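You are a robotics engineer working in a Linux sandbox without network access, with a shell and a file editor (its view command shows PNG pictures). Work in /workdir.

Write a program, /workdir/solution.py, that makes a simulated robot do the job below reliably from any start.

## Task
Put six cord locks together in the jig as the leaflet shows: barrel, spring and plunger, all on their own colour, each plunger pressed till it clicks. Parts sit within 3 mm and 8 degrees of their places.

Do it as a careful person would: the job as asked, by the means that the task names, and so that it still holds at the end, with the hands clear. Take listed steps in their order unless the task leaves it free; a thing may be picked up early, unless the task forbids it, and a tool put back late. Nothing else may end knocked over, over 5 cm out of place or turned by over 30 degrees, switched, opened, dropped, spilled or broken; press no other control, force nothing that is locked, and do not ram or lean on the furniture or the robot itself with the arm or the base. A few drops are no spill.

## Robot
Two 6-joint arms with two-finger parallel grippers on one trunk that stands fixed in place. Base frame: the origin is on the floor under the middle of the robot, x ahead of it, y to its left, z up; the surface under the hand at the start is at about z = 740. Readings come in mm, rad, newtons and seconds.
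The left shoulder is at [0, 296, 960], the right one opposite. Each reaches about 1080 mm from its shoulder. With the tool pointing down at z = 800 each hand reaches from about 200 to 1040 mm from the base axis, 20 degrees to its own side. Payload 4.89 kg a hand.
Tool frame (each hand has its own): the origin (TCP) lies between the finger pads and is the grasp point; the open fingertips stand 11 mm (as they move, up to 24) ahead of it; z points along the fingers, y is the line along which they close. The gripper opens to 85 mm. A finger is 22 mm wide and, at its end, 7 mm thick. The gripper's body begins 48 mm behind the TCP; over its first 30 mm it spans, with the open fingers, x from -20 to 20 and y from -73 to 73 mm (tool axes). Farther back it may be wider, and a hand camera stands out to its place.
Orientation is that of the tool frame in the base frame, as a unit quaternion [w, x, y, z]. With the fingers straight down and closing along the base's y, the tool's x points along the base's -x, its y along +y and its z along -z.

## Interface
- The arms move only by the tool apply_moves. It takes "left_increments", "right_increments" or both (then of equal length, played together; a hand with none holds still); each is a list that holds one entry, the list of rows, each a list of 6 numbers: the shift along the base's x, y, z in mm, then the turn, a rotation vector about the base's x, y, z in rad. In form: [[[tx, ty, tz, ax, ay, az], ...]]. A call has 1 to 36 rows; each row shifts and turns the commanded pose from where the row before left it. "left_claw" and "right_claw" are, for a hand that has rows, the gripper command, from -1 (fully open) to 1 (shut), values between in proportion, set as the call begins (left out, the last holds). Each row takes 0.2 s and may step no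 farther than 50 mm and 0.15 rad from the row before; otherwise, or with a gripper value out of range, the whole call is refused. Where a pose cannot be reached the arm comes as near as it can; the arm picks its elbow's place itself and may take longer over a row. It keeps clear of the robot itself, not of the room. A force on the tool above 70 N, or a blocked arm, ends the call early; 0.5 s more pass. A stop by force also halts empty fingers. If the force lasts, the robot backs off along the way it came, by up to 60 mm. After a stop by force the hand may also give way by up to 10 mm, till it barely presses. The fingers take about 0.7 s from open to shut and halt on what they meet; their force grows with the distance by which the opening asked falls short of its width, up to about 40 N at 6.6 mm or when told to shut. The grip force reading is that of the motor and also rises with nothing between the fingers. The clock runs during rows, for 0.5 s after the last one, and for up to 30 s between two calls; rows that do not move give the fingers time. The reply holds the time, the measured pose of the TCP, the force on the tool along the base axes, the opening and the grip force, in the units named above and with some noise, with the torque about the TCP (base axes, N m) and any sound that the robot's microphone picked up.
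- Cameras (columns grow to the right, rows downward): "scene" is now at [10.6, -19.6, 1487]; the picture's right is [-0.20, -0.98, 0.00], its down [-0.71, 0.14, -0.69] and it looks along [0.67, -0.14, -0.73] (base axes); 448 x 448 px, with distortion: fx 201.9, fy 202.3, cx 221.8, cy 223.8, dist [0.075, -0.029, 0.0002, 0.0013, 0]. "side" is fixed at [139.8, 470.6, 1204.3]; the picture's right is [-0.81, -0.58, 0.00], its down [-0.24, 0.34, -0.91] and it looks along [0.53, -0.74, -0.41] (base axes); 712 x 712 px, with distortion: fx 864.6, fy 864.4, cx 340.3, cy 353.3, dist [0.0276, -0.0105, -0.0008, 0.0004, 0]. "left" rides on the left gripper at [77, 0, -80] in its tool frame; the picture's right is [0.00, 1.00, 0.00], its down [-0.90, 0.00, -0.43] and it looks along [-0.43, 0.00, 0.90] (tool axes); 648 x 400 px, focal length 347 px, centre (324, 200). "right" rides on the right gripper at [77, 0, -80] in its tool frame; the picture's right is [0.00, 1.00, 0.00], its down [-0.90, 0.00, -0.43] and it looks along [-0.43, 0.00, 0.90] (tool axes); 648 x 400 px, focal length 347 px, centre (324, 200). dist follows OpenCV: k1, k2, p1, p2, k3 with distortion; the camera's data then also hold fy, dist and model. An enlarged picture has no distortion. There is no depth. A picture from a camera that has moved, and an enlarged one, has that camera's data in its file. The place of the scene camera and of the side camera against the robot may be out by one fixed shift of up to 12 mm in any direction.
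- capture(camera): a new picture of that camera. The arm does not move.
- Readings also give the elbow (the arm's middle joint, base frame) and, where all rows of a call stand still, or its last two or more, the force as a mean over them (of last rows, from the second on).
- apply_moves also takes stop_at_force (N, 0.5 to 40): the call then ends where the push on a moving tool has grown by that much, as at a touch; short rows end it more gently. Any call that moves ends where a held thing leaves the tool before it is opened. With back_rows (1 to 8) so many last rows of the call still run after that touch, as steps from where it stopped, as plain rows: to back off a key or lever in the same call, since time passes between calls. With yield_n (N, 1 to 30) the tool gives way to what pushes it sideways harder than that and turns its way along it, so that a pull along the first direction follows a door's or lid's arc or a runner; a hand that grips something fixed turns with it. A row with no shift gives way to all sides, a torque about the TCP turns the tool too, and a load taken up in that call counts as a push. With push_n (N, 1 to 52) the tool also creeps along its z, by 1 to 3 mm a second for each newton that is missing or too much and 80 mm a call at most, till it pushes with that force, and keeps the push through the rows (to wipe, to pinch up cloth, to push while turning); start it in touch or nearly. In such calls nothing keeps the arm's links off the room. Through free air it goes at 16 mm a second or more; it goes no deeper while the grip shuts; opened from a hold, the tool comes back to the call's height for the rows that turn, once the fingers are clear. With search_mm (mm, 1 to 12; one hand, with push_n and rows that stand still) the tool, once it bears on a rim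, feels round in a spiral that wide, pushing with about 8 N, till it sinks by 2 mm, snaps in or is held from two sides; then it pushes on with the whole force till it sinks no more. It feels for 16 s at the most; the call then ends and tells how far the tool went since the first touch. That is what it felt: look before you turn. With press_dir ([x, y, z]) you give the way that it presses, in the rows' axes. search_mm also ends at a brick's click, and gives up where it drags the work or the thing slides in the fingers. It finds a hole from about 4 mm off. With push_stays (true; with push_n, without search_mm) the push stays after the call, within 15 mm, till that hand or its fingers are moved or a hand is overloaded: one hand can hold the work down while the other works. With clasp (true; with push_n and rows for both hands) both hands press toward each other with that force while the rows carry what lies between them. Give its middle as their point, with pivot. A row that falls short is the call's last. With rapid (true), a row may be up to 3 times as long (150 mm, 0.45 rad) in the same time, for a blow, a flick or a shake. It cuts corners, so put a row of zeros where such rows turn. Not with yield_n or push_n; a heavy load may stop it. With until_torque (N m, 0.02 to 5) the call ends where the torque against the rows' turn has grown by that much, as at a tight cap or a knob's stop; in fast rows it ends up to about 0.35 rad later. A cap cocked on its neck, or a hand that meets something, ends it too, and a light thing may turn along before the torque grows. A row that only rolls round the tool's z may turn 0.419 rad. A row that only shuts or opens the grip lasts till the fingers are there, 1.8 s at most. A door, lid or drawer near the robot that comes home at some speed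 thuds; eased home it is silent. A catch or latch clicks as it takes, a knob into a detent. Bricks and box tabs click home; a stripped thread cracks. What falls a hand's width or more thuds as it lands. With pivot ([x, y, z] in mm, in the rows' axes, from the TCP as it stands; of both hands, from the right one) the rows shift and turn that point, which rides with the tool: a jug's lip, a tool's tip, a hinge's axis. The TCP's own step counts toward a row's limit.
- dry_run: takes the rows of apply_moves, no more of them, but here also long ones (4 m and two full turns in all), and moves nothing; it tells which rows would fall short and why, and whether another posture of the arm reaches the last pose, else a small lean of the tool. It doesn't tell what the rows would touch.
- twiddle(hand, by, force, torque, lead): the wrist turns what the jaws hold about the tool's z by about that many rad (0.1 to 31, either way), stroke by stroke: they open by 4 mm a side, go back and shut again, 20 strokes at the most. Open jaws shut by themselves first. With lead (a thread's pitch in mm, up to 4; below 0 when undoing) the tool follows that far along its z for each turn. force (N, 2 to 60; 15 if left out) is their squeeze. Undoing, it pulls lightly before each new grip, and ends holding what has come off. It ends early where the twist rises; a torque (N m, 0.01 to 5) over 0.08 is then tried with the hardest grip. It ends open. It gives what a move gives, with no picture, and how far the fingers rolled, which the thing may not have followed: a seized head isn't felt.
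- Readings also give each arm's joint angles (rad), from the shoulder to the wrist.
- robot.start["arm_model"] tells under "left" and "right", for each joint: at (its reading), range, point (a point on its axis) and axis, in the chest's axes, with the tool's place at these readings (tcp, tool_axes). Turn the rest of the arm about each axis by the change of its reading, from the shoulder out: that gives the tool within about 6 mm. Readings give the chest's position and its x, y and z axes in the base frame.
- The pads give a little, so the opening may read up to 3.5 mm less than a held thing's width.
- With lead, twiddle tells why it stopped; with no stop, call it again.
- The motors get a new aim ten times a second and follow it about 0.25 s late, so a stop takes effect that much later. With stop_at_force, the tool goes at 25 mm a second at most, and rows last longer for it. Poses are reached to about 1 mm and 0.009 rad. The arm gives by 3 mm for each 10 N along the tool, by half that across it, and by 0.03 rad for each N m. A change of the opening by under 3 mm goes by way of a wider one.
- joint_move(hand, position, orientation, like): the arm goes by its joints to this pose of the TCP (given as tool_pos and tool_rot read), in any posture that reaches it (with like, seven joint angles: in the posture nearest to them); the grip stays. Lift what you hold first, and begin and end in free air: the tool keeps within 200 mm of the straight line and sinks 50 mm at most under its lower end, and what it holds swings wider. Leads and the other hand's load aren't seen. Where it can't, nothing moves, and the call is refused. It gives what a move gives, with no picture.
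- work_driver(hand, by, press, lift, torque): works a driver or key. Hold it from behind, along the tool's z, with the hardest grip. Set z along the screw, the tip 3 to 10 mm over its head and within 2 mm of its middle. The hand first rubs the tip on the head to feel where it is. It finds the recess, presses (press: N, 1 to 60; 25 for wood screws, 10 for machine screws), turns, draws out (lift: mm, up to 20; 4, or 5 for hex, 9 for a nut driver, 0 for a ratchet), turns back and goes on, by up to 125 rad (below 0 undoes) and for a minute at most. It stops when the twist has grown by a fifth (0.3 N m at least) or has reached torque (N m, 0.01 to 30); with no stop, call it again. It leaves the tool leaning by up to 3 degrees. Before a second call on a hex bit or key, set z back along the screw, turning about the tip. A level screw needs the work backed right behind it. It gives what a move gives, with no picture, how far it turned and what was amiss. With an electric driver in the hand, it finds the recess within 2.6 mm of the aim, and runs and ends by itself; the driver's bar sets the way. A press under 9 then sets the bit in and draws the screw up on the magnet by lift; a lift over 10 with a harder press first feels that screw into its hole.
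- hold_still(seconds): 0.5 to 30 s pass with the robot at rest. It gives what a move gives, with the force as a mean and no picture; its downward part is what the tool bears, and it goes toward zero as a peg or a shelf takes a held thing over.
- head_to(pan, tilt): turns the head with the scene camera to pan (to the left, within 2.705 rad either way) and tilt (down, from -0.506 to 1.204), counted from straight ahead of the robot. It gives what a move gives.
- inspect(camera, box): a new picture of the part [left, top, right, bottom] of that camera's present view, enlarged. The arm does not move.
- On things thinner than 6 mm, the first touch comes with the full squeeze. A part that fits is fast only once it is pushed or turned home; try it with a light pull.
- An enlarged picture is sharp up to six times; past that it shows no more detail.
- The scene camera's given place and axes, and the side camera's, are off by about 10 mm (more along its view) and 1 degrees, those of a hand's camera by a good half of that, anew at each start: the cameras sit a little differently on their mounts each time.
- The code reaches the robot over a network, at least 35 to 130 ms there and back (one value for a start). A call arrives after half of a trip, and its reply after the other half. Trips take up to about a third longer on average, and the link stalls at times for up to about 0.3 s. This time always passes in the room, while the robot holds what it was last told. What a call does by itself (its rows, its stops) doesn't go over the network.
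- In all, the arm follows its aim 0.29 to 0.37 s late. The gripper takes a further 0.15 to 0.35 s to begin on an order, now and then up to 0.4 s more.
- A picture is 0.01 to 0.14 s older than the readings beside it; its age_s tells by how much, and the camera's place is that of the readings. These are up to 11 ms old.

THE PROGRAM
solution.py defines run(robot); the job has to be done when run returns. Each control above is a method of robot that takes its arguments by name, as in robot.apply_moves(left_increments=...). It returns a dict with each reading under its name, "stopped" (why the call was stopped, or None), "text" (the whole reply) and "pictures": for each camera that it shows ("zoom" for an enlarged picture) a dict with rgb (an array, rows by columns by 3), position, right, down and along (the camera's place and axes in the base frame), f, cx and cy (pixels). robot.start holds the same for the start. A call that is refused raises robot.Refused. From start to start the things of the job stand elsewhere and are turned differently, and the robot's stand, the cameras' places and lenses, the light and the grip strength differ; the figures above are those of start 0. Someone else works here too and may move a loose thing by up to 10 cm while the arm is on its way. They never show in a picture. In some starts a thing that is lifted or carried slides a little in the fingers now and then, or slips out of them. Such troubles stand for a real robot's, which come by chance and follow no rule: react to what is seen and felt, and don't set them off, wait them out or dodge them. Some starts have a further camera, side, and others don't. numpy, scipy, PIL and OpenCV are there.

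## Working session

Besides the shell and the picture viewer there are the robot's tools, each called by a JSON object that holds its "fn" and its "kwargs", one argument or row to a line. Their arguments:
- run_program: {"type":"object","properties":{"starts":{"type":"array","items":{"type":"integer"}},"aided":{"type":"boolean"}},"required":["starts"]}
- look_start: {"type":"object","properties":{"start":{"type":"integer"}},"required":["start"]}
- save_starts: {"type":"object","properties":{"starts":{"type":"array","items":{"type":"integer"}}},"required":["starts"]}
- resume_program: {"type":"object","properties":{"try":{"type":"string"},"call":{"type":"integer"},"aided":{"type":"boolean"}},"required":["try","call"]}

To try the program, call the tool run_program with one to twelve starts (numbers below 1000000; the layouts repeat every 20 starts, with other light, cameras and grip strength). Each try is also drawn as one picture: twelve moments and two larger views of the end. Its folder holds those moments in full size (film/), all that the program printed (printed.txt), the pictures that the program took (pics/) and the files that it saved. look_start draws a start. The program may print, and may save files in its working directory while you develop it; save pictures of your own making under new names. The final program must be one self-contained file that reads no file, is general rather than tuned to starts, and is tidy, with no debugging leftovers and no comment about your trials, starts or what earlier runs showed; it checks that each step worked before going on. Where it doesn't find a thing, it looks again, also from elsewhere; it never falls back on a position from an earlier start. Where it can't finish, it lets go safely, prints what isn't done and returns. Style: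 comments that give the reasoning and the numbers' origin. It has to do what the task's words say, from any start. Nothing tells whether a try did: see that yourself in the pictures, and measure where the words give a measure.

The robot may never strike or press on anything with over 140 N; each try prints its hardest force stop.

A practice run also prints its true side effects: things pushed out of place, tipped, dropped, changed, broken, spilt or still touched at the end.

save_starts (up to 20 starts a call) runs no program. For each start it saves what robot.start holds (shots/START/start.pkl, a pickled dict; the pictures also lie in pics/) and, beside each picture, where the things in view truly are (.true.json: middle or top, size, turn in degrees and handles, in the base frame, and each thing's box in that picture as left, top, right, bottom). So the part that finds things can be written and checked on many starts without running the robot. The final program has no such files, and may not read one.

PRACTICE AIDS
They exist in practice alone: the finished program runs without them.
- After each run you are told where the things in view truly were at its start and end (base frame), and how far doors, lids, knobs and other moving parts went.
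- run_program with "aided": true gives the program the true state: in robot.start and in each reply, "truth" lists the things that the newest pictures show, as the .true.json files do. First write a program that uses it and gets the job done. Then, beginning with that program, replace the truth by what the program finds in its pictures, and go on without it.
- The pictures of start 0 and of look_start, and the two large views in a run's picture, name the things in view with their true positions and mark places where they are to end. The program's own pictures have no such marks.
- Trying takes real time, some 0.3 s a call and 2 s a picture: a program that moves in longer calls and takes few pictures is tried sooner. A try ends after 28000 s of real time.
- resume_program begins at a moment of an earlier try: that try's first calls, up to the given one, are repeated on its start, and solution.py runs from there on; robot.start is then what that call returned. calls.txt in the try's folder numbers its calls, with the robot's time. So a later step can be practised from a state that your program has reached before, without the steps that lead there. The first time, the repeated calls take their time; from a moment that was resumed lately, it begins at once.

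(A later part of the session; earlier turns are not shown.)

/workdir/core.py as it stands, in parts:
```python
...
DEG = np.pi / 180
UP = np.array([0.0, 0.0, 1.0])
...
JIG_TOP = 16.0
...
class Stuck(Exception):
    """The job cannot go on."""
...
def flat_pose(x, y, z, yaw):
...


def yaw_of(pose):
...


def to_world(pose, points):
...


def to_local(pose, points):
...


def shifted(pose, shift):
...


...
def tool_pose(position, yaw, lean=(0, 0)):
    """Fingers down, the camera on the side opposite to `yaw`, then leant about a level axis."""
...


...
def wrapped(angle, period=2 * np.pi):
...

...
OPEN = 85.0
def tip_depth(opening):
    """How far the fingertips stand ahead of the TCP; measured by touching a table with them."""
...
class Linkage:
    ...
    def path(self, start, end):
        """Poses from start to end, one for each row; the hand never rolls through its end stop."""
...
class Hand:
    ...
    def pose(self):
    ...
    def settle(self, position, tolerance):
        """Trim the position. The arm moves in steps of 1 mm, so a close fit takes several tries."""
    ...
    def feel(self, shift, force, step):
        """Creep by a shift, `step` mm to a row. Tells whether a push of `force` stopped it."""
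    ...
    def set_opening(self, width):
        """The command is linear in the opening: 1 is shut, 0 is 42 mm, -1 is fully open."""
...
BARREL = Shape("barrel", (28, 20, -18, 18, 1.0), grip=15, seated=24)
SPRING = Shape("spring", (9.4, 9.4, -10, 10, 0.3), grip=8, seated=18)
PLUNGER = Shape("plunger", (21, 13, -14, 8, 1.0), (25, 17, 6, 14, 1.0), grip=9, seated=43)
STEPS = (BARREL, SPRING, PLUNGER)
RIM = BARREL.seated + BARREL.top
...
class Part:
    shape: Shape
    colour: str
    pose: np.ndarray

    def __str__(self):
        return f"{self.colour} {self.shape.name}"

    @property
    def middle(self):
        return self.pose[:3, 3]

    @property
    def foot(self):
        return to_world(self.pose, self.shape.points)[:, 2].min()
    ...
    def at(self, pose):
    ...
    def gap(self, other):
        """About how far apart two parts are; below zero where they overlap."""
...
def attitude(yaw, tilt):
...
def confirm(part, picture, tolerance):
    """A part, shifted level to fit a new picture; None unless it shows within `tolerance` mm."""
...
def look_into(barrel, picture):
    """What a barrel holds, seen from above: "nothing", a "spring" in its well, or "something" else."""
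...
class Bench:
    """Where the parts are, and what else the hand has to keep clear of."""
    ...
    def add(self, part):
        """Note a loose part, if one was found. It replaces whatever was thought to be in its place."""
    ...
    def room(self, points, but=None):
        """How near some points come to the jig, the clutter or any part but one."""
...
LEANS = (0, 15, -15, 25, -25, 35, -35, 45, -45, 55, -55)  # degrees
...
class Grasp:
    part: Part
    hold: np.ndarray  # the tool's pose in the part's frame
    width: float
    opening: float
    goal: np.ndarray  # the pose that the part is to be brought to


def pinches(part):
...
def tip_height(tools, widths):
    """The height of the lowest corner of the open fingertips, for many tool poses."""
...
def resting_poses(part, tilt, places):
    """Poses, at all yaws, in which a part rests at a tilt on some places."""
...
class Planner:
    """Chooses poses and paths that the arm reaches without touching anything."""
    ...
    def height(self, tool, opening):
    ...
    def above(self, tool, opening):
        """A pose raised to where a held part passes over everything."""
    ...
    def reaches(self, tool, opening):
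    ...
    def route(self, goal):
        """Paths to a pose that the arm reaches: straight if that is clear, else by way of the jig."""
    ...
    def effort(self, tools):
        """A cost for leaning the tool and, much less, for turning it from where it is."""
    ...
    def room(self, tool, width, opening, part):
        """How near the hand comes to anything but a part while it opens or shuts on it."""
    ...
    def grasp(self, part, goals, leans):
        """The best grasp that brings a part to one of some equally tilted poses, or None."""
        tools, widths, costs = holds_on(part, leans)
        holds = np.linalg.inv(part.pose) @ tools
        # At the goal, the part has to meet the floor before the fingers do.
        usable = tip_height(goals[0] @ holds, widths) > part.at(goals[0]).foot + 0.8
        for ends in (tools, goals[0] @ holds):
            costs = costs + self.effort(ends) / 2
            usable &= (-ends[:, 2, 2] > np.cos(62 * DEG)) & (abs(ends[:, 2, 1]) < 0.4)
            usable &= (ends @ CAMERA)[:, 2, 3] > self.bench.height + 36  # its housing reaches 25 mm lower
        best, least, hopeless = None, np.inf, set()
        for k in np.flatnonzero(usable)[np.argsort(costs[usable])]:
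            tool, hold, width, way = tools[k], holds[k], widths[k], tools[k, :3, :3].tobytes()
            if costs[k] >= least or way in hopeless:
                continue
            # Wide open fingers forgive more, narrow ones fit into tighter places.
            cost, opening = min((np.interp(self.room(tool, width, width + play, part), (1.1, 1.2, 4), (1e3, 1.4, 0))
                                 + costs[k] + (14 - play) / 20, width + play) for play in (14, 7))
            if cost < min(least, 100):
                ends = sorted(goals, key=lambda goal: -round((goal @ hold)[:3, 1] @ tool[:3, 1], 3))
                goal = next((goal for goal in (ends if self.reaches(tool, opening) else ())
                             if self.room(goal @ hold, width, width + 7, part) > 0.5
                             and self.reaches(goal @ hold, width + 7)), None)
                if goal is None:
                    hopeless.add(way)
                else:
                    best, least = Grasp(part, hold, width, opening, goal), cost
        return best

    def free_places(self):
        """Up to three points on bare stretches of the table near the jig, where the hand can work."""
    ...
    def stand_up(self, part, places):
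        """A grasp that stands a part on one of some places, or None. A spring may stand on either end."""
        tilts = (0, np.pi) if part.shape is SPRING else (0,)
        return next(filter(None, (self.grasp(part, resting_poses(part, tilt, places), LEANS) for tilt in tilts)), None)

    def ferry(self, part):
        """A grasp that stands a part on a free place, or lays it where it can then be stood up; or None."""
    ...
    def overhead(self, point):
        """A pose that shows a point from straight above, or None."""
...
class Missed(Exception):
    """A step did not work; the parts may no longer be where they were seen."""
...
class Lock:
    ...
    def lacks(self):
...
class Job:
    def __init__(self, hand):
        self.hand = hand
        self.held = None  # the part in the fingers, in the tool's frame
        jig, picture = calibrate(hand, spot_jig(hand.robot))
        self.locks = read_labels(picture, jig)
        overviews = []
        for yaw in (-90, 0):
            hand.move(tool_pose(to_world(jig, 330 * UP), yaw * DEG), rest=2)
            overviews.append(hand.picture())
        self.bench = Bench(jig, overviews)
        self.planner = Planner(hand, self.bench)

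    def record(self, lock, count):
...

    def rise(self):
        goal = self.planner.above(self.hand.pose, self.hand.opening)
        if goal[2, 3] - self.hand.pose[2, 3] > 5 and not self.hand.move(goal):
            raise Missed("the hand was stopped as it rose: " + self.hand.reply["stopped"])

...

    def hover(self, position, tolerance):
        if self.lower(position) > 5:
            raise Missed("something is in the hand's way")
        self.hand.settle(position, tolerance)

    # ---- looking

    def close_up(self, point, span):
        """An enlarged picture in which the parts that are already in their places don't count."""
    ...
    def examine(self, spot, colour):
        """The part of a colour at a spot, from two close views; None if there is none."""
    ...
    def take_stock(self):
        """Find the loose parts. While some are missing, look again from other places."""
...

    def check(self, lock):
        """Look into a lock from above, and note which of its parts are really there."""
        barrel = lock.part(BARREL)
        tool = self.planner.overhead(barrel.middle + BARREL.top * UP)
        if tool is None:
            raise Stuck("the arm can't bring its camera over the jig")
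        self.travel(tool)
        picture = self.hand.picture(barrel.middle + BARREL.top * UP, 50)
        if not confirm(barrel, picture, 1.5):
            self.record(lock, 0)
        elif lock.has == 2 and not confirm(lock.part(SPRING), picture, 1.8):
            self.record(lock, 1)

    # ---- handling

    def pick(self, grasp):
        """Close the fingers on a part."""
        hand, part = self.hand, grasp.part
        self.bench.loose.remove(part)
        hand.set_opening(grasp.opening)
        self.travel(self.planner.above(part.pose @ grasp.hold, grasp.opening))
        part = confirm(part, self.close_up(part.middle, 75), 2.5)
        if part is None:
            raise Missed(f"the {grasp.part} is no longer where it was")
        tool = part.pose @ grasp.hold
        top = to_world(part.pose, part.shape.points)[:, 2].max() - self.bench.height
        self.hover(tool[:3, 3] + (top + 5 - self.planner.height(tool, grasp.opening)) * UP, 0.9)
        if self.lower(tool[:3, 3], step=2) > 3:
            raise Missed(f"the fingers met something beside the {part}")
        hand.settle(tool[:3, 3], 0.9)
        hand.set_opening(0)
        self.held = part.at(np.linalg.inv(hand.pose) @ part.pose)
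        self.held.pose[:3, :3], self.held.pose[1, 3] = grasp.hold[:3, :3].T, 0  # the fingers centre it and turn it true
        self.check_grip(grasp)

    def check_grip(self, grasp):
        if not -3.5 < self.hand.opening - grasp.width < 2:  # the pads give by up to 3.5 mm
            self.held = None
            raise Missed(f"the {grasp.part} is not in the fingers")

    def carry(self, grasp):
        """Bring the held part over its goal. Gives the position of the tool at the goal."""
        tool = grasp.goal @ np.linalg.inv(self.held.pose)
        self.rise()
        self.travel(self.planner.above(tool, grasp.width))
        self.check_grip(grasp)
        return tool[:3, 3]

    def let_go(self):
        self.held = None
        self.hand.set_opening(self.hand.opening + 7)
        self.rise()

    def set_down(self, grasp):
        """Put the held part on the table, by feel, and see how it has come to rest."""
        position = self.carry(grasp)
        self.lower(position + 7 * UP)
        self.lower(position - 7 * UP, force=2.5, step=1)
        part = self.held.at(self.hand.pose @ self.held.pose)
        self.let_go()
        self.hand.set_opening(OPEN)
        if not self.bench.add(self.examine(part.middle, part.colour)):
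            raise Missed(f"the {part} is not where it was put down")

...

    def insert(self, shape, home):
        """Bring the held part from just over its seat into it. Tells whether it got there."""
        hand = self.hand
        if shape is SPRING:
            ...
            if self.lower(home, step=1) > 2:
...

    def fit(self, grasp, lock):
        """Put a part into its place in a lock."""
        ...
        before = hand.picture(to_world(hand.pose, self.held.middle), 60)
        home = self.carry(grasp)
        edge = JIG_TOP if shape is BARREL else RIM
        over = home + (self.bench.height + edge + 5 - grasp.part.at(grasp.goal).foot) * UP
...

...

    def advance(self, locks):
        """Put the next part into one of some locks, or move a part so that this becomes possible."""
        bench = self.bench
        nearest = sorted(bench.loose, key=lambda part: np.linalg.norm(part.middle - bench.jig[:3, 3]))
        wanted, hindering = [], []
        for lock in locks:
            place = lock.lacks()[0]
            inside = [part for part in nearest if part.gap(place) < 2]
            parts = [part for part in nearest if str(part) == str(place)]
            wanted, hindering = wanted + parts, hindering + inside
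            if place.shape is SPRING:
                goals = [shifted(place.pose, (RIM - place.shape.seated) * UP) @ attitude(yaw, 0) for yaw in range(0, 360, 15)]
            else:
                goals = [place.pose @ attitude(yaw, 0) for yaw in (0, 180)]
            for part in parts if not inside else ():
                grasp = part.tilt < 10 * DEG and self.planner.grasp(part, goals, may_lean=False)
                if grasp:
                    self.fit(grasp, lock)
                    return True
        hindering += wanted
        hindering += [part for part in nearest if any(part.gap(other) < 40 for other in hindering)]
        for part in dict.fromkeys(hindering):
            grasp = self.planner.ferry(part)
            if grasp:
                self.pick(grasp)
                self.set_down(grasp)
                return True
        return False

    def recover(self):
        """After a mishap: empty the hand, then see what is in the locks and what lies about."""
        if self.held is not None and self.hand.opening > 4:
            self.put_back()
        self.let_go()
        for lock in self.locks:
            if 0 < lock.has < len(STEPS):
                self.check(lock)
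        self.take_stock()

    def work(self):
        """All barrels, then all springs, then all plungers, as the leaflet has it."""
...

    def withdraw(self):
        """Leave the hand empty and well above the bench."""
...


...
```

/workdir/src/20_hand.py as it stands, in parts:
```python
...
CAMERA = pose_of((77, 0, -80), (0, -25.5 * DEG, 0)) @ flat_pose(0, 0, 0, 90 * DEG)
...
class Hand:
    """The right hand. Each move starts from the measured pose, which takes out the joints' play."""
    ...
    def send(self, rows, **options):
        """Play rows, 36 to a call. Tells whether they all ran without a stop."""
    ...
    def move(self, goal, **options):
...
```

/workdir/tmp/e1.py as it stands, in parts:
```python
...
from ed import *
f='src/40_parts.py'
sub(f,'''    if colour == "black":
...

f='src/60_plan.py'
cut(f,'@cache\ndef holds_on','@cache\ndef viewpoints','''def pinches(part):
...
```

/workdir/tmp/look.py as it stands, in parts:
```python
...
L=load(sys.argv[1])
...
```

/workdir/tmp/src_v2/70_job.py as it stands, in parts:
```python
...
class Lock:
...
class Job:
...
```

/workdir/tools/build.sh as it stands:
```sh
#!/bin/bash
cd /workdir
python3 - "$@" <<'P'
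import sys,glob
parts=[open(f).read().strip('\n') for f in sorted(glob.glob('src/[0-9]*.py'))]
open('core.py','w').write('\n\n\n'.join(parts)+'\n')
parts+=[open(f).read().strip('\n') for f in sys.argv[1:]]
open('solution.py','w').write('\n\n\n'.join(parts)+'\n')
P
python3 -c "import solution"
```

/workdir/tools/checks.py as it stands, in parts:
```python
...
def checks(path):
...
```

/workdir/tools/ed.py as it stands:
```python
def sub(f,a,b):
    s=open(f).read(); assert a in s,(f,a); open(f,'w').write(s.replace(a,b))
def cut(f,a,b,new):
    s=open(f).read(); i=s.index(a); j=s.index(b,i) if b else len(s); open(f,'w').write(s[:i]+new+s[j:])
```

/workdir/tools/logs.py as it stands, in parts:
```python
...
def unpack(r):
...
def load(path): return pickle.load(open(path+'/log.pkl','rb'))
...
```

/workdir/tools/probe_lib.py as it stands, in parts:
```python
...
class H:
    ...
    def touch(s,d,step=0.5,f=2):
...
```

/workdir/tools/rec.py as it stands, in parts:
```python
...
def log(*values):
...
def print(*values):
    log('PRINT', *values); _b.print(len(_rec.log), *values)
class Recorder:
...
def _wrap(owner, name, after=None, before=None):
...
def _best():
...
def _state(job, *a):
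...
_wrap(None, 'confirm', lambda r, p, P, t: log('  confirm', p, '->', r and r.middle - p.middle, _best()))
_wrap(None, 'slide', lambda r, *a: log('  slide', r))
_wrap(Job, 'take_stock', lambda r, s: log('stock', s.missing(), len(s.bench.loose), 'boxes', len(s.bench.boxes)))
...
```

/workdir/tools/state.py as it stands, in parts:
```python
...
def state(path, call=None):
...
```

```bash
cd /workdir; cat > tmp/e2.py <<'E'
import sys; sys.path.insert(0,'tools')
from ed import *
f='src/60_plan.py'
sub(f,'''    goal: np.ndarray  # the pose that the part is to be brought to
''','''    goal: np.ndarray  # the pose that the part is to be brought to
    cost: float = 0.0
''')
sub(f,'Grasp(part, hold, width, opening, goal), cost','Grasp(part, hold, width, opening, goal, cost), cost')
sub(f,'''        tilts = (0, np.pi) if part.shape is SPRING else (0,)
        return next(filter(None, (self.grasp(part, resting_poses(part, tilt, places), LEANS) for tilt in tilts)), None)
''','''        tilts = (0, np.pi) if part.shape is SPRING and part.tilt > 45 * DEG else (0,)
        grasps = [self.grasp(part, resting_poses(part, tilt, places), LEANS) for tilt in tilts]
        return min(filter(None, grasps), key=lambda grasp: grasp.cost, default=None)
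''')
f='src/40_parts.py'
sub(f,'''    pose: np.ndarray

    def __str__''','''    pose: np.ndarray
    parked: bool = False  # whether the hand has stood it on a free place

    def __str__''')
f='src/70_job.py'
sub(f,'''        self.held = None  # the part in the fingers, in the tool's frame
''','''        self.held = None  # the part in the fingers, in the tool's frame
        self.gripped = 0.0  # the fingers' opening on it
''')
cut(f,'    def rise(self):','    def hover(','''    def mind_grip(self):
        before, self.gripped = self.gripped, self.hand.opening
        if self.held is not None and abs(self.gripped - before) > 2.5:
            raise Missed(f"the {self.held} has slipped")

    def follow(self, *legs, rest=0):
        arrived = self.hand.follow(*legs, rest=rest)
        self.mind_grip()
        if not arrived:
            raise Missed(f"the hand was stopped ({self.hand.reply['stopped']})")

    def rise(self):
        goal = self.planner.above(self.hand.pose, self.hand.opening)
        if goal[2, 3] - self.hand.pose[2, 3] > 5:
            self.follow(self.hand.linkage.path(self.hand.pose, goal))

    def travel(self, goal):
        self.follow(*self.planner.route(goal), rest=2)

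    def lower(self, position, force=4, step=5):
        """Go to a position below, ready to stop at a touch. Gives how far above it a touch came."""
        touched = self.hand.feel(position - self.hand.pose[:3, 3], force, step)
        self.mind_grip()
        return self.hand.pose[2, 3] - position[2] if touched else 0.0

''')
sub(f,'''        self.hand.settle(position, tolerance)

    # ---- looking''','''        self.hand.settle(position, tolerance)
        self.mind_grip()

    # ---- looking''')
cut(f,'    def check(self, lock):','    # ---- handling','''    def check(self, lock):
        """Look into a lock from above, take out what sits amiss, and note which parts are in."""
        mouth = to_world(lock.pocket, RIM * UP)
        for _ in range(2):
            tool = self.planner.overhead(mouth)
            if tool is None:
                raise Stuck("the arm can't bring its camera over the jig")
            self.travel(tool)
            picture = self.hand.picture(mouth, 50)
            barrel = confirm(lock.part(BARREL), picture, 1.5)
            content = barrel and look_into(barrel, picture)
            if content in ("nothing", "spring"):
                return self.record(lock, 1 + (content == "spring"))
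            if content and not lock.lacks():  # its plunger has clicked
                return None
            if not self.uncover(lock):
                break
        return self.record(lock, 0)

''')
cut(f,'    def pick(self, grasp):','    def insert(','''    def pick(self, grasp):
        """Close the fingers on a part."""
        hand, part = self.hand, grasp.part
        self.bench.loose.remove(part)
        hand.set_opening(grasp.opening)
        self.travel(self.planner.above(part.pose @ grasp.hold, grasp.opening))
        part = confirm(part, self.close_up(part.middle, 75), 2.5)
        if part is None:
            raise Missed(f"the {grasp.part} is no longer where it was")
        tool = part.pose @ grasp.hold
        top = to_world(part.pose, part.shape.points)[:, 2].max() - self.bench.height
        self.hover(tool[:3, 3] + (top + 5 - self.planner.height(tool, grasp.opening)) * UP, 0.9)
        if self.lower(tool[:3, 3], step=2) > 3:
            raise Missed(f"the fingers met something beside the {part}")
        hand.settle(tool[:3, 3], 0.9)
        hand.set_opening(0)
        if not -3.5 < hand.opening - grasp.width < 2:  # the pads give by up to 3.5 mm
            raise Missed(f"the {part} is not in the fingers")
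        self.take(part, grasp.hold)

    def take(self, part, hold):
        """Note how a part sits in the fingers, which centre it and turn it true as they shut."""
        self.held, self.gripped = part.at(np.linalg.inv(self.hand.pose) @ part.pose), self.hand.opening
        self.held.pose[:3, :3], self.held.pose[1, 3] = hold[:3, :3].T, 0

    def carry(self, goal):
        """Bring the held part over a pose. Gives the position of the tool with the part in that pose."""
        tool = goal @ np.linalg.inv(self.held.pose)
        self.rise()
        self.travel(self.planner.above(tool, self.hand.opening))
        return tool[:3, 3]

    def let_go(self):
        self.held = None
        self.hand.set_opening(self.hand.opening + 7)
        self.rise()

    def set_down(self, goal):
        """Put the held part on the table, by feel, and see how it has come to rest."""
        position = self.carry(goal)
        if not self.lower(position + 7 * UP):
            self.lower(position - 15 * UP, force=2.5, step=1)
        spot, colour = to_world(self.hand.pose, self.held.middle), self.held.colour
        self.let_go()
        self.hand.set_opening(OPEN)
        part = self.examine(spot, colour)
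        if part is None:
            raise Missed("a part is not where it was put down")
        part.parked = part.tilt < 10 * DEG
        self.bench.add(part)

    def put_back(self):
        """Put the held part on a free place, the way up that it hangs."""
        planner, opening = self.planner, self.hand.opening
        part, hold = self.held.at(self.hand.pose @ self.held.pose), np.linalg.inv(self.held.pose)
        goals = [goal for goal in resting_poses(part, part.tilt, planner.free_places())
                 if planner.reaches(goal @ hold, opening + 7)]
        if not goals:
            raise Stuck(f"the {part} can't be put back")
        self.set_down(max(goals, key=lambda goal: min(planner.room(goal @ hold, opening, opening + 7, None), 5)
                          - planner.effort(goal @ hold)))

    def uncover(self, lock):
        """Pinch just over a barrel's rim, and put aside what sticks out of it. Tells whether anything did."""
        hand = self.hand
        hand.set_opening(38)
        tool = tool_pose(to_world(lock.pocket, (RIM + 1.5 + tip_depth(0)) * UP), yaw_of(lock.pocket))
        self.travel(self.planner.above(tool, hand.opening))
        self.lower(tool[:3, 3], step=2)
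        hand.set_opening(0)
        if hand.opening < 4:
            self.let_go()
            return False
        part = lock.part(PLUNGER if hand.opening > 13 else SPRING)
        self.take(part.at(shifted(lock.pocket, RIM * UP)), np.linalg.inv(lock.pocket) @ tool)
        self.put_back()
        return True

''')
sub(f,'''        home = self.carry(grasp)
''','''        home = self.carry(grasp.goal)
''')
sub(f,'''        self.check_grip(grasp)
        self.let_go()
        step''','''        self.let_go()
        step''')
cut(f,'    def advance(self, locks):','    def withdraw','''    def advance(self, locks):
        """Put the next part into one of some locks, or move a part so that this becomes possible."""
        bench = self.bench
        nearest = sorted(bench.loose, key=lambda part: np.linalg.norm(part.middle - bench.jig[:3, 3]))
        wanted, hindering = [], []
        for lock in locks:
            place = lock.lacks()[0]
            parts = [part for part in nearest if str(part) == str(place)]
            wanted += parts
            hindering += [part for part in nearest if part.gap(lock.part(BARREL)) < 12]
            if any(part.gap(lock.part(BARREL)) < 2 for part in hindering):
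                continue
            if place.shape is SPRING:
                goals = [shifted(place.pose, (RIM - SPRING.seated) * UP) @ attitude(yaw, 0) for yaw in range(0, 360, 15)]
            else:
                goals = [place.pose @ attitude(yaw, 0) for yaw in (0, 180)]
            for part in parts:
                grasp = part.tilt < 10 * DEG and self.planner.grasp(part, goals, leans=[0])
                if grasp:
                    self.fit(grasp, lock)
                    return True
        hindering += [part for part in wanted if not part.parked]
        hindering += [part for part in nearest if not part.parked and any(part.gap(other) < 40 for other in hindering)]
        for part in dict.fromkeys(hindering):
            grasp = self.planner.ferry(part)
            if grasp:
                self.pick(grasp)
                self.set_down(grasp.goal)
                return True
        return False

    def recover(self):
        """Empty the hand, then see what is in the unfinished locks and what lies about."""
        if self.held is not None and self.hand.opening > 4:
            self.put_back()
        self.let_go()
        for lock in self.locks:
            if 0 < lock.has < len(STEPS):
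                self.check(lock)
        self.take_stock()

    def work(self):
        """All barrels, then all springs, then all plungers, as the leaflet has it."""
        locks, unsure, dead_ends = self.locks, True, Counter()
        for _ in range(70):  # 18 parts, each moved up to three times, and some mishaps
            locks = [lock for lock in locks if lock.lacks()]
            if not locks:
                break
            due = [lock for lock in locks if lock.has == min(lock.has for lock in locks)]
            try:
                if unsure:
                    self.recover()
                    unsure = False
                elif not self.advance(due):
                    # Forget what was seen and look afresh, twice; then go on with the other locks.
                    dead_ends.update(due)
                    locks = [lock for lock in locks if dead_ends[lock] < 3]
                    self.bench.loose, unsure = [], True
            except Missed as mishap:
                print(f"Looking again, as {mishap}.")
                unsure = True
        for lock in self.locks:
            if not lock.lacks():
                self.check(lock)

''')
f='tools/rec.py'
sub(f,"_wrap(None, 'slide'","_wrap(None, 'look_into', lambda r, *a: log('  into', r, _best()))\n_wrap(Job, 'uncover', lambda r, *a: log('  uncover', r))\n_wrap(None, 'slide'")
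E
python3 tmp/e2.py; tools/build.sh tools/rec.py; python3 tmp/pl3.py; cat > tmp/c7.py <<'E'
import sys; sys.path.insert(0,'tools')
from checks import *
from core import *
import collections
R=collections.Counter()
for run in sorted(glob.glob('runs/013*')):
    for i,lock,P in checks(run):
        if lock.has<1: continue
        b=confirm(lock.part(BARREL),P,1.5); R[lock.has,b and look_into(b,P)]+=1
print(R)
E
python3 tmp/c7.py
```

```text
13 345 steel spring [ 485.29 -207.45  744.84]
  lean [ 50.81 -21.05] -> [-32.34  13.39] hold [  0.    18.21 -18.32] 9.4 23.4 tip 0.0 2.2 goal [ 655.13 -310.07  750.17] t180 0.4s
13 380 steel spring [ 805.9  -100.14  744.84]
  lean [-43.63 -33.48] -> [13.39 32.34] hold [  0.    18.21 -18.32] 9.4 23.4 tip 0.0 2.2 goal [ 655.13 -310.07  750.17] t180 0.4s
13 395 steel spring [ 654.88 -310.97  744.84]
  lean [13.39 32.34] -> [-43.63 -33.48] hold [ 0.   21.46 13.88] 9.4 23.4 tip 0.0 1.0 goal [ 805.04 -100.01  750.17] t0 0.4s
3 495 steel spring [763.23 -27.   745.06]
  lean [ 52.45 -16.54] -> [-33.38  10.52] hold [ -0.    18.21 -18.32] 9.4 23.4 tip 0.0 2.2 goal [ 745.01 -180.03  750.38] t180 0.4s
3 515 steel spring [ 744.87 -178.86  745.06]
  lean [-34.47  -6.08] -> [54.16  9.55] hold [  0.    21.46 -13.88] 9.4 23.4 tip 0.0 1.0 goal [ 744.9  -120.03  750.38] t180 0.4s
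3 640 steel spring [ 716.87 -105.28  745.06]
  lean [-0. -0.] -> [-0. -0.] hold [ 0.   21.02  0.  ] 9.4 23.4 tip 1.5 1.5 goal [ 745.01 -180.03  745.06] t90 3.8s
8 500 steel spring [ 571.34 -206.72  744.98]
  lean [-0. -0.] -> [-0.  0.] hold [ 0.   21.02  0.  ] 9.4 16.4 tip 1.5 1.5 goal [735.05 -70.15 744.98] t90 4.7s
Counter({(2, 'spring'): 62, (1, 'nothing'): 45, (3, 'something'): 23})
```

```bash
cd /workdir; python3 - <<'E'
import sys; sys.path.insert(0,'tools')
from ed import *
sub('src/70_job.py','''            if content and not lock.lacks():  # its plunger has clicked
                return None
            if not self.uncover(lock):
                break
''','''            if content and not lock.lacks():  # its plunger has clicked
                return None
            if not lock.lacks() or not self.uncover(lock):
                break
''')
E
cat > tools/xlib.py <<'E'
def truth_near(job, p, name='spring', r=40):
    return [(t['centre'], t['yaw'], t['tilt']) for t in job.hand.reply.get('truth', []) if name in t['name'] and np.hypot(*(np.array(t['centre']) - p)[:2]) < r]
def corner(job):
    return float(tip_height(job.hand.pose[None], 9.4)[0] - job.bench.height)
def corner_tool(point, direction, lean=45):
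    """lowest corner at point; hand comes from level direction (angle), camera high"""
    t = flat_pose(0, 0, 0, direction) @ tool_pose((0, 0, 0), 0, (0, lean * DEG))
    c = to_world(t, [(11, 0, 24.2), (-11, 0, 24.2)]); c = c[c[:, 2].argmin()]
    return shifted(t, point - c)
def restore(robot, path, call=None):
    S = _pickle.load(open(path + '/states.pkl', 'rb')); L = _pickle.load(open(path + '/log.pkl', 'rb'))
    s = _pickle.loads(S[max(k for k in S if call is None or k <= call)])
    now = robot.start; robot.start = L[0][2]; hand = Hand(robot); robot.start = now
    hand.mount_error = s['mount']; hand.balance = s['balance']; hand.send([np.zeros(6)])
    b = Bench.__new__(Bench); b.jig = s['jig']; b.height = b.jig[2, 3]; b.boxes = s['boxes']; b.wood = s['wood']; b.table = s['table']
    for n in ('tall', 'taller', 'bare', 'clutter'): setattr(b, n, s[n].astype(float))
    sh = {x.name: x for x in STEPS}; b.loose = [Part(sh[n], col, p) for n, col, p in s['loose']]
    caps = [i for i, x in enumerate(L) if x[0] == 'capture'][1:3]; b.overviews = []
    for i in caps:
        class R:
            start = L[0][2]
            def capture(s, **k): return {'pictures': {k: dict(p, rgb=cv2.imdecode(p['rgb'], 1)) for k, p in L[i][2]['pictures'].items()}}
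        h = Hand(R()); h.reply = L[i - 1][2]; h.mount_error = hand.mount_error; h.balance = hand.balance; b.overviews.append(h.picture())
    job = Job.__new__(Job); job.hand = hand; job.bench = b; job.held = None; job.gripped = 0; job.locks = [Lock(*l) for l in s['locks']]; job.record(job.locks[0], job.locks[0].has)
    job.planner = Planner(hand, b)
    return job
def scoop(job, lock, direction, opening=14, force=8, shift=(0, 0, 0)):
    hand = job.hand; c = to_world(lock.pocket, np.add((0, 0, JIG_TOP + 4), shift))
    tool = next((t for t in (corner_tool(c, direction + d) for d in (0, np.pi)) if job.planner.reaches(t, opening)), None)
    if tool is None: print('unreachable'); return False
    hand.set_opening(opening)
    job.travel(job.planner.above(tool, opening)); job.hover(tool[:3, 3], 0.45)
    log('cam z', (tool @ CAMERA)[2, 3] - job.bench.height, 'err', hand.pose[:3, 3] - tool[:3, 3], 'open', hand.opening, truth_near(job, c))
    job.lower(tool[:3, 3] - 16 * UP, force, 1)
    print('down', corner(job), hand.pose[:2, 3] - tool[:2, 3], hand.force, truth_near(job, c))
    hand.set_opening(0); hand.send([np.zeros(6)])
    print('shut', corner(job), hand.opening, hand.force, truth_near(job, c))
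    hand.picture(c, 50)
    hand.send([[0, 0, 2, 0, 0, 0]] * 8)
    print('up', corner(job), hand.opening, hand.force, truth_near(job, c))
    return hand.opening > 4
E
cat > tmp/x1.py <<'E'
def work(job):
    job.take_stock(); _state(job); hand = job.hand; print('stock done')
    place = job.planner.free_places()[0]; hand.set_opening(9.4)
    for lean in (0, 45, -35):
        tool = next(t for t in (corner_tool(place + 8 * UP, d * DEG, lean) for d in (0, 90, -90, 180)) if job.planner.reaches(t, 10))
        job.travel(job.planner.above(tool, 10)); job.lower(tool[:3, 3])
        for k in range(2):
            job.lower(tool[:3, 3] - 14 * UP, 4, 0.5); print('corner', lean, corner(job), hand.force, (tool @ CAMERA)[2, 3]); job.lower(tool[:3, 3] - 3 * UP)
        job.rise()
    _state(job); print('ready')
    for part in [p for p in job.bench.loose if p.shape is SPRING and p.tilt > 1]:
        lock = min(job.locks, key=lambda l: np.linalg.norm(l.pocket[:3, 3] - part.middle))
        a = lock.pocket[:3, :3].T @ part.pose[:3, 2]; psi = wrapped(np.arctan2(a[1], a[0]), np.pi)
        print(part, part.middle, to_local(lock.pocket, part.middle), psi / DEG)
        if np.linalg.norm(to_local(lock.pocket, part.middle)[:2]) < 10:
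            got = scoop(job, lock, yaw_of(lock.pocket) + np.sign(psi) * 52 * DEG)
            if got:
                job.take(part, np.linalg.inv(part.pose) @ hand.pose); job.held.pose[:3, 3] = (-7, 0, 20); job.bench.loose.remove(part); job.put_back()
            else: job.let_go()
Job.work = work
E
tools/build.sh tools/rec.py tools/xlib.py tmp/x1.py; sed -i "s/    log('PRINT', \*values); _b.print(len(_rec.log), \*values)/    log('PRINT', *values); _b.print(len(_rec.log), *map(_fmt, values))/" tools/rec.py; tools/build.sh tools/rec.py tools/xlib.py tmp/x1.py
```

```text
(no output)
```

{"fn": "run_program", "kwargs": {
  "starts": [9],
  "aided": true
}}

```text
start 9: the program ran to its end; ended at 355 s after 185 calls; force stops 0; side effects: none; picture: runs/014_start9/film.png
truly, at the start (base frame, mm): lock barrel middle [538.0, -236.0, 758.0], turned 154.0 degrees; barrel spring middle [869.0, -61.0, 750.0], turned 65.0 degrees; lock barrel middle [776.0, -56.0, 758.0], turned 171.0 degrees; barrel spring middle [719.0, -231.0, 751.0], turned 46.0 degrees; lock barrel middle [580.0, 0.0, 758.0], turned -60.0 degrees; barrel spring middle [547.0, -62.0, 750.0], turned -37.0 degrees; lock barrel middle [873.0, -209.0, 758.0], turned 20.0 degrees; barrel spring middle [549.0, 47.0, 750.0], turned -71.0 degrees; lock barrel middle [646.0, -73.0, 758.0], turned -98.0 degrees; barrel spring middle [672.0, -172.0, 745.0], turned 103.0 degrees; lock barrel middle [789.0, 161.0, 758.0], turned 34.0 degrees; barrel spring middle [773.0, -231.0, 751.0], turned 25.0 degrees; oval plunger middle [679.0, -244.0, 754.0], turned 86.0 degrees; oval plunger middle [567.0, -399.0, 754.0], turned -29.0 degrees; oval plunger middle [842.0, -161.0, 754.0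], turned 79.0 degrees; oval plunger middle [547.0, -444.0, 754.0], turned -82.0 degrees
truly, at the end (base frame, mm): lock barrel middle [538.0, -236.0, 758.0], turned 154.0 degrees; barrel spring middle [869.0, -61.0, 750.0], turned 65.0 degrees; lock barrel middle [776.0, -56.0, 758.0], turned 171.0 degrees; barrel spring middle [719.0, -232.0, 751.0], turned 45.0 degrees; lock barrel middle [580.0, 0.0, 758.0], turned -60.0 degrees; barrel spring middle [547.0, -62.0, 750.0], turned -37.0 degrees; lock barrel middle [873.0, -209.0, 758.0], turned 20.0 degrees; barrel spring middle [549.0, 47.0, 750.0], turned -71.0 degrees; lock barrel middle [646.0, -73.0, 758.0], turned -98.0 degrees; barrel spring middle [672.0, -172.0, 745.0], turned 103.0 degrees; lock barrel middle [789.0, 161.0, 758.0], turned 34.0 degrees; barrel spring middle [772.0, -232.0, 751.0], turned 25.0 degrees; oval plunger middle [679.0, -244.0, 754.0], turned 86.0 degrees; oval plunger middle [567.0, -399.0, 754.0], turned -29.0 degrees; oval plunger middle [842.0, -161.0, 754.0], turned 79.0 degrees; oval plunger middle [547.0, -444.0, 754.0], turned -82.0 degrees
130 stock done
134 corner 0 -0.33 [0.9 0.2 -0.1] 852.72
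136 corner 0 -0.53 [0.4 -0.2 0.1] 852.72
141 corner 45 -0.29 [-0.1 0.1 0.8] 884.42
143 corner 45 -0.59 [-0.3 1.3 0.8] 884.42
148 corner -35 -0.40 [1.5 -0.3 0.1] 796.02
150 corner -35 -0.50 [0.5 -0.4 0.7] 796.02
152 ready
152 steel spring [772.4 -231.3 751.7] t90 y25.0 [772.4 -231.3 751.7] [0.7 -1.5 11.2] 24.94
158 down 13.19 [-0.4 0.6] [0.2 -0.3 -0.4] [([773.0, -231.0, 751.0], 25.0, 90)]
160 shut 14.49 0.20 [0.0 0.8 3.1] [([771.0, -232.0, 751.0], 25.0, 90)]
162 up 16.47 0.20 [-1.2 0.0 -0.1] [([772.0, -232.0, 751.0], 25.0, 90)]
164 steel spring [672.1 -171.6 745.2] t90 y102.5 [672.1 -171.6 745.2] [8.6 46.7 4.7] -77.56
164 steel spring [718.4 -230.8 751.6] t90 y45.0 [718.4 -230.8 751.6] [1.3 0.5 11.1] 44.94
178 down 13.46 [0.4 -0.0] [-0.4 -0.7 0.9] [([719.0, -231.0, 751.0], 46.0, 90)]
180 shut 14.31 0.00 [-0.3 0.4 2.6] [([719.0, -232.0, 751.0], 45.0, 90)]
182 up 15.89 0.00 [0.2 0.2 -0.1] [([719.0, -232.0, 751.0], 45.0, 90)]
186 Not done: the barrel of a black lock, the spring of a black lock, the plunger of a black lock, the barrel of a black lock, the spring of a black lock, the plunger of a black lock, the barrel of a blue lock, the spring of a blue lock, the plunger of a blue lock, the barrel of a blue lock, the spring of a blue lock, the plunger of a blue lock, the barrel of a red lock, the spring of a red lock, the plunger of a red lock, the barrel of a red lock, the spring of a red lock, the plunger of a red lock.
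```

```bash
cd /workdir; python3 tmp/look.py runs/014_start9 154 165 | cut -c1-250;  python3 tmp/look.py runs/014_start9 175 184 | cut -c1-250; python3 - <<'E'
import sys; sys.path.insert(0,'tools')
from logs import *
L=load('runs/014_start9')
ims=[cv2.cvtColor(unpack(L[i-1][2])['pictures']['zoom']['rgb'],4) for i in (161,181)]
cv2.imwrite('tmp/a.png',np.hstack(ims)); print(L[157][2]['text'][:900])
E
```

```text
155 apply_moves (14, array([ -4.28,  -0.81, -69.79])) {'stop_at_force': 4} 310.9 [763.5, -227.1, 786.4] [0.0, 0.6, -0.7] 13.8 0.1   []
156 apply_moves (1, array([ 0.01,  0.56, -0.7 ])) {} 311.8 [762.5, -226.9, 784.7] [0.6, 0.0, -0.8] 13.8 0.0   []
157 apply_moves (1, array([0.71, 0.42, 0.49])) {} 312.7 [763.6, -226.2, 785.6] [-0.2, -0.1, 0.6] 13.8 0.0   []
158 apply_moves (17, array([ -0.08,  -0.11, -16.19])) {'stop_at_force': 8} 315.8 [763.1, -225.7, 778.6] [0.2, -0.3, -0.4] 13.2 0.0 stopped in row 12 (right hand): the force on the tool change  []
159 apply_moves (1, array([0., 0., 0.])) {'right_claw': 1.0} 317.7 [763.7, -225.3, 779.9] [0.0, -0.3, 3.5] 0.2 33.9   []
160 apply_moves (1, array([0., 0., 0.])) {} 318.6 [763.7, -225.3, 779.9] [0.0, 0.8, 3.1] 0.2 33.9   []
161 inspect  {'camera': 'right', 'box': [218, 223, 447, 365]} None None None None None   []
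162 apply_moves (8, array([ 0.,  0., 16.])) {} 320.1 [763.5, -225.8, 781.9] [-1.2, 0.0, -0.1] 0.2 35.5 stopped in row 4 (right hand): the held thing left the tool;  []
163 apply_moves (1, array([0., 0., 0.])) {'right_claw': 0.83} 321.4 [763.5, -225.8, 781.9] [0.2, -0.4, -0.2] 7.9 0.1   []
164 apply_moves (3, array([ 0.  ,  0.  , 71.53])) {} 322.7 [763.5, -223.7, 849.9] [0.0, 0.7, 0.9] 7.9 0.1   []
165 apply_moves (1, array([0., 0., 0.])) {'right_claw': 0.67} 324.1 [763.4, -223.5, 849.9] [-1.3, -0.9, -0.4] 13.9 0.1   []
176 apply_moves (1, array([0.43, 0.03, 0.07])) {} 337.4 [712.4, -225.6, 785.4] [-0.3, 0.9, 0.5] 13.9 0.0   []
177 apply_moves (1, array([-0.62, -0.53,  0.  ])) {} 338.3 [711.1, -226.4, 785.4] [0.6, 0.1, 0.3] 13.9 0.1   []
178 apply_moves (16, array([  0.42,   0.04, -15.99])) {'stop_at_force': 8} 341.3 [711.9, -226.4, 778.9] [-0.4, -0.7, 0.9] 13.7 0.0 stopped in row 12 (right hand): the force on the tool change  []
179 apply_moves (1, array([0., 0., 0.])) {'right_claw': 1.0} 342.6 [711.0, -226.0, 779.8] [-0.2, 0.9, 3.0] 0.0 33.8   []
180 apply_moves (1, array([0., 0., 0.])) {} 343.5 [711.0, -226.0, 779.7] [-0.3, 0.4, 2.6] 0.0 33.5   []
181 inspect  {'camera': 'right', 'box': [215, 223, 444, 365]} None None None None None   []
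182 apply_moves (8, array([ 0.,  0., 16.])) {} 344.9 [711.4, -226.1, 781.3] [0.2, 0.2, -0.1] 0.0 35.3 stopped in row 4 (right hand): the held thing left the tool;  []
183 apply_moves (1, array([0., 0., 0.])) {'right_claw': 0.83} 346.2 [711.7, -226.1, 781.9] [-0.3, 0.6, 0.9] 8.0 0.1   []
184 apply_moves (3, array([ 0.  ,  0.  , 71.51])) {} 347.6 [709.5, -227.6, 854.4] [0.3, -0.5, -0.6] 8.0 0.1   []
clock: 315.8
left_tool_pos: [350.5, 519.8, 1100.2]
left_tool_rot: [0.0, 0.0, 1.0, 0.0]
left_force: [0.3, 0.3, 0.7]
left_wrist_torque: [-0.02, -0.03, -0.02]
left_width: 85.1
left_grasp_force: 0.0
left_joint angles: [-0.782, -0.531, 0.0, 2.061, 1.531, 1.571, -0.784]
left_elbow: [-87.8, 263.6, 1326.3]
right_tool_pos: [763.1, -225.7, 778.6]
right_tool_rot: [0.124, 0.873, -0.301, 0.364]
right_force: [0.2, -0.3, -0.4]
right_wrist_torque: [-0.02, 0.01, 0.01]
right_width: 13.2
right_grasp_force: 0.0
right_joint angles: [0.276, 0.888, 0.0, 1.682, 3.11, 2.178, -2.375]
right_elbow: [376.5, -322.7, 1228.8]
right joints allow a turn about the tool's z of: [5.411, -0.698]
chest position: [0.1, 0.1, 960.0]
chest axes: [[1.0, 0.0, -0.0001], [0.0, 1.0, 0.0], [0.0001, 0.0, 1.0]]
head pan, tilt: [-0.131, 0.958]
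stopped in row 12 (right hand): the force on the tool changed by as much as was asked; the comma
```

View /workdir/tmp/a.png

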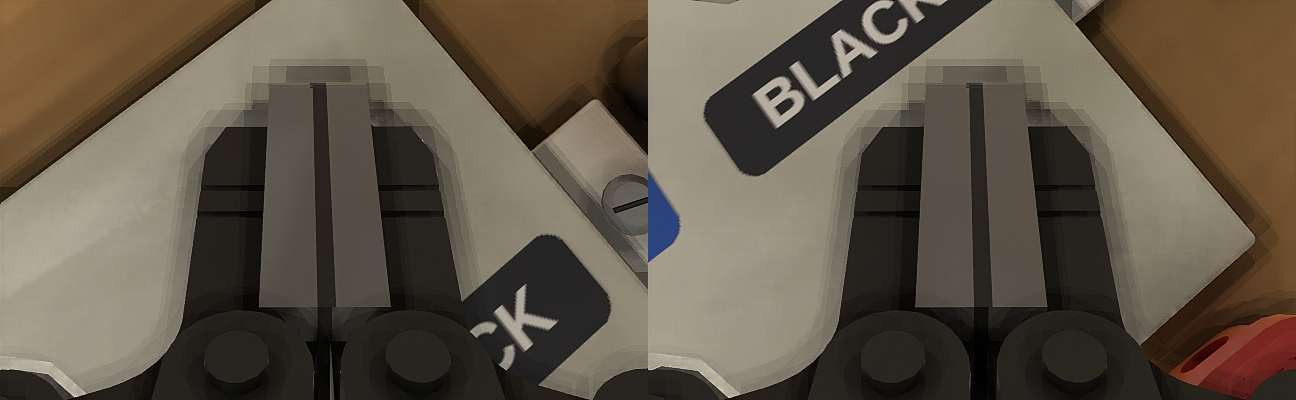

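```bash
cd /workdir; cat >> tools/xlib.py <<'E'
def dive(job, lock, psi, opening, push=4, shift=(0, 0, 0), lean=45):
    hand = job.hand; c = to_world(lock.pocket, np.add((0, 0, JIG_TOP + 3), shift)); direction = yaw_of(lock.pocket) + psi * DEG
    tools = [t for t in (corner_tool(c, direction + d, lean) for d in (0, np.pi)) if job.planner.reaches(t, opening)]
    tool = max(tools, key=lambda t: t[:3, 0] @ hand.pose[:3, 0])
    hand.set_opening(opening - 0.3)
    if np.linalg.norm(hand.pose[:3, 3] - tool[:3, 3]) > 30 or hand.pose[:3, 0] @ tool[:3, 0] < 0.9:
        job.rise(); job.travel(job.planner.above(tool, opening)); job.hover(tool[:3, 3], 0.45)
    else:
        hand.send([[0, 0, 8, 0, 0, 0]]); hand.move(tool); hand.settle(tool[:3, 3], 0.45)
    job.lower(tool[:3, 3] - 16 * UP, 8, 1); a = corner(job)
    hand.send([[0, 0, -push / 4, 0, 0, 0]] * 4 + [[0] * 6] * 2)
    print('dive', psi, opening, 'corner', a, corner(job), 'xy', hand.pose[:2, 3] - tool[:2, 3], 'F', hand.force, 'w', hand.opening, truth_near(job, c, r=15))
    return c
def bite(job, c, width=0):
    hand = job.hand
    hand.set_opening(width); hand.send([np.zeros(6)])
    print(' shut', corner(job), hand.opening, hand.force, truth_near(job, c, r=15))
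    hand.send([[0, 0, 2, 0, 0, 0]] * 10)
    print(' up', corner(job), hand.opening, hand.force, truth_near(job, c, r=15))
    return hand.opening > max(width + 1.5, 4)
def lock_at(job, x, y): return min(job.locks, key=lambda l: np.hypot(l.pocket[0, 3] - x, l.pocket[1, 3] - y))
E
cat > tmp/x2.py <<'E'
def _run(robot):
    job = restore(robot, '/workdir/runs/014_start9'); hand = job.hand
    lock = lock_at(job, 771, -178)
    for psi, opening in ((25, 10.3), (45, 10.3), (60, 10.3), (90, 10.3), (90, 14), (60, 14), (45, 14)):
        dive(job, lock, psi, opening); hand.send([[0, 0, 6, 0, 0, 0]] * 2)
    for xy, tries in (((719, -230), (46, 55, 70)), ((771, -230), (45, 55, 70))):
        lock = lock_at(job, *xy)
        for psi in tries:
            c = dive(job, lock, psi, 10.3 if psi < 60 else 13)
            if bite(job, c):
                job.lower(hand.pose[:3, 3] - 14 * UP); hand.set_opening(13); hand.send([[0, 0, 6, 0, 0, 0]] * 2)
E
tools/build.sh tools/rec.py tools/xlib.py tmp/x2.py; sed -n '150,154p' runs/014_start9/calls.txt | cut -c1-150
```

```text
150 298.9 s apply_moves
151 300.2 s apply_moves
152 301.6 s apply_moves
153 307.4 s apply_moves
154 310.9 s apply_moves
```

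{"fn": "resume_program", "kwargs": {
  "try": "014_start9",
  "call": 151,
  "aided": true
}}

```text
start 9: the program ran to its end; ended at 352 s after 25 calls; force stops 0; side effects: none; picture: runs/015_start9/film.png
truly, at the start (base frame, mm): lock barrel middle [538.0, -236.0, 758.0], turned 154.0 degrees; barrel spring middle [869.0, -61.0, 750.0], turned 65.0 degrees; lock barrel middle [776.0, -56.0, 758.0], turned 171.0 degrees; barrel spring middle [719.0, -231.0, 751.0], turned 46.0 degrees; lock barrel middle [580.0, 0.0, 758.0], turned -60.0 degrees; barrel spring middle [547.0, -62.0, 750.0], turned -37.0 degrees; lock barrel middle [873.0, -209.0, 758.0], turned 20.0 degrees; barrel spring middle [549.0, 47.0, 750.0], turned -71.0 degrees; lock barrel middle [646.0, -73.0, 758.0], turned -98.0 degrees; barrel spring middle [672.0, -172.0, 745.0], turned 103.0 degrees; lock barrel middle [789.0, 161.0, 758.0], turned 34.0 degrees; barrel spring middle [773.0, -231.0, 751.0], turned 25.0 degrees; oval plunger middle [679.0, -244.0, 754.0], turned 86.0 degrees; oval plunger middle [567.0, -399.0, 754.0], turned -29.0 degrees; oval plunger middle [842.0, -161.0, 754.0], turned 79.0 degrees; oval plunger middle [547.0, -444.0, 754.0], turned -82.0 degrees
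truly, at the end (base frame, mm): lock barrel middle [538.0, -236.0, 758.0], turned 154.0 degrees; barrel spring middle [869.0, -61.0, 750.0], turned 65.0 degrees; lock barrel middle [776.0, -56.0, 758.0], turned 171.0 degrees; barrel spring middle [719.0, -231.0, 751.0], turned 46.0 degrees; lock barrel middle [580.0, 0.0, 758.0], turned -60.0 degrees; barrel spring middle [547.0, -62.0, 750.0], turned -37.0 degrees; lock barrel middle [873.0, -209.0, 758.0], turned 20.0 degrees; barrel spring middle [549.0, 47.0, 750.0], turned -71.0 degrees; lock barrel middle [646.0, -73.0, 758.0], turned -98.0 degrees; barrel spring middle [672.0, -172.0, 745.0], turned 103.0 degrees; lock barrel middle [789.0, 161.0, 758.0], turned 34.0 degrees; barrel spring middle [773.0, -231.0, 751.0], turned 25.0 degrees; oval plunger middle [679.0, -244.0, 754.0], turned 86.0 degrees; oval plunger middle [567.0, -399.0, 754.0], turned -29.0 degrees; oval plunger middle [842.0, -161.0, 754.0], turned 79.0 degrees; oval plunger middle [547.0, -444.0, 754.0], turned -82.0 degrees
8 dive 25 10.30 corner 12.72 13.16 xy [0.0 0.2] F [-1.0 1.0 7.1] w 9.70 []
17 dive 45 10.30 corner 8.57 8.46 xy [1.1 0.2] F [0.5 0.2 9.3] w 9.90 []
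25 dive 60 10.30 corner 8.97 8.75 xy [0.4 -0.0] F [2.1 1.6 7.4] w 9.80 []
26 Traceback (most recent call last):
  File "solution.py", line 1593, in run
    try: _run(_rec)
         ~~~~^^^^^^
  File "solution.py", line 1666, in _run
    dive(job, lock, psi, opening); hand.send([[0, 0, 6, 0, 0, 0]] * 2)
    ~~~~^^^^^^^^^^^^^^^^^^^^^^^^^
  File "solution.py", line 1642, in dive
    tool = max(tools, key=lambda t: t[:3, 0] @ hand.pose[:3, 0])
ValueError: max() iterable argument is empty
```

```bash
cd /workdir; python3 - <<'E'
import sys; sys.path.insert(0,'tools')
from ed import *
sub('tools/xlib.py',"    tool = max(tools, key=lambda t: t[:3, 0] @ hand.pose[:3, 0])\n","    if not tools: print('unreachable', psi); return c\n    tool = max(tools, key=lambda t: t[:3, 0] @ hand.pose[:3, 0])\n")
sub('tmp/x2.py',"((25, 10.3), (45, 10.3), (60, 10.3), (90, 10.3), (90, 14), (60, 14), (45, 14))","((35, 10.3), (45, 11.5), (45, 12.5), (60, 12.5), (70, 14))")
E
tools/build.sh tools/rec.py tools/xlib.py tmp/x2.py
```

```text
(no output)
```

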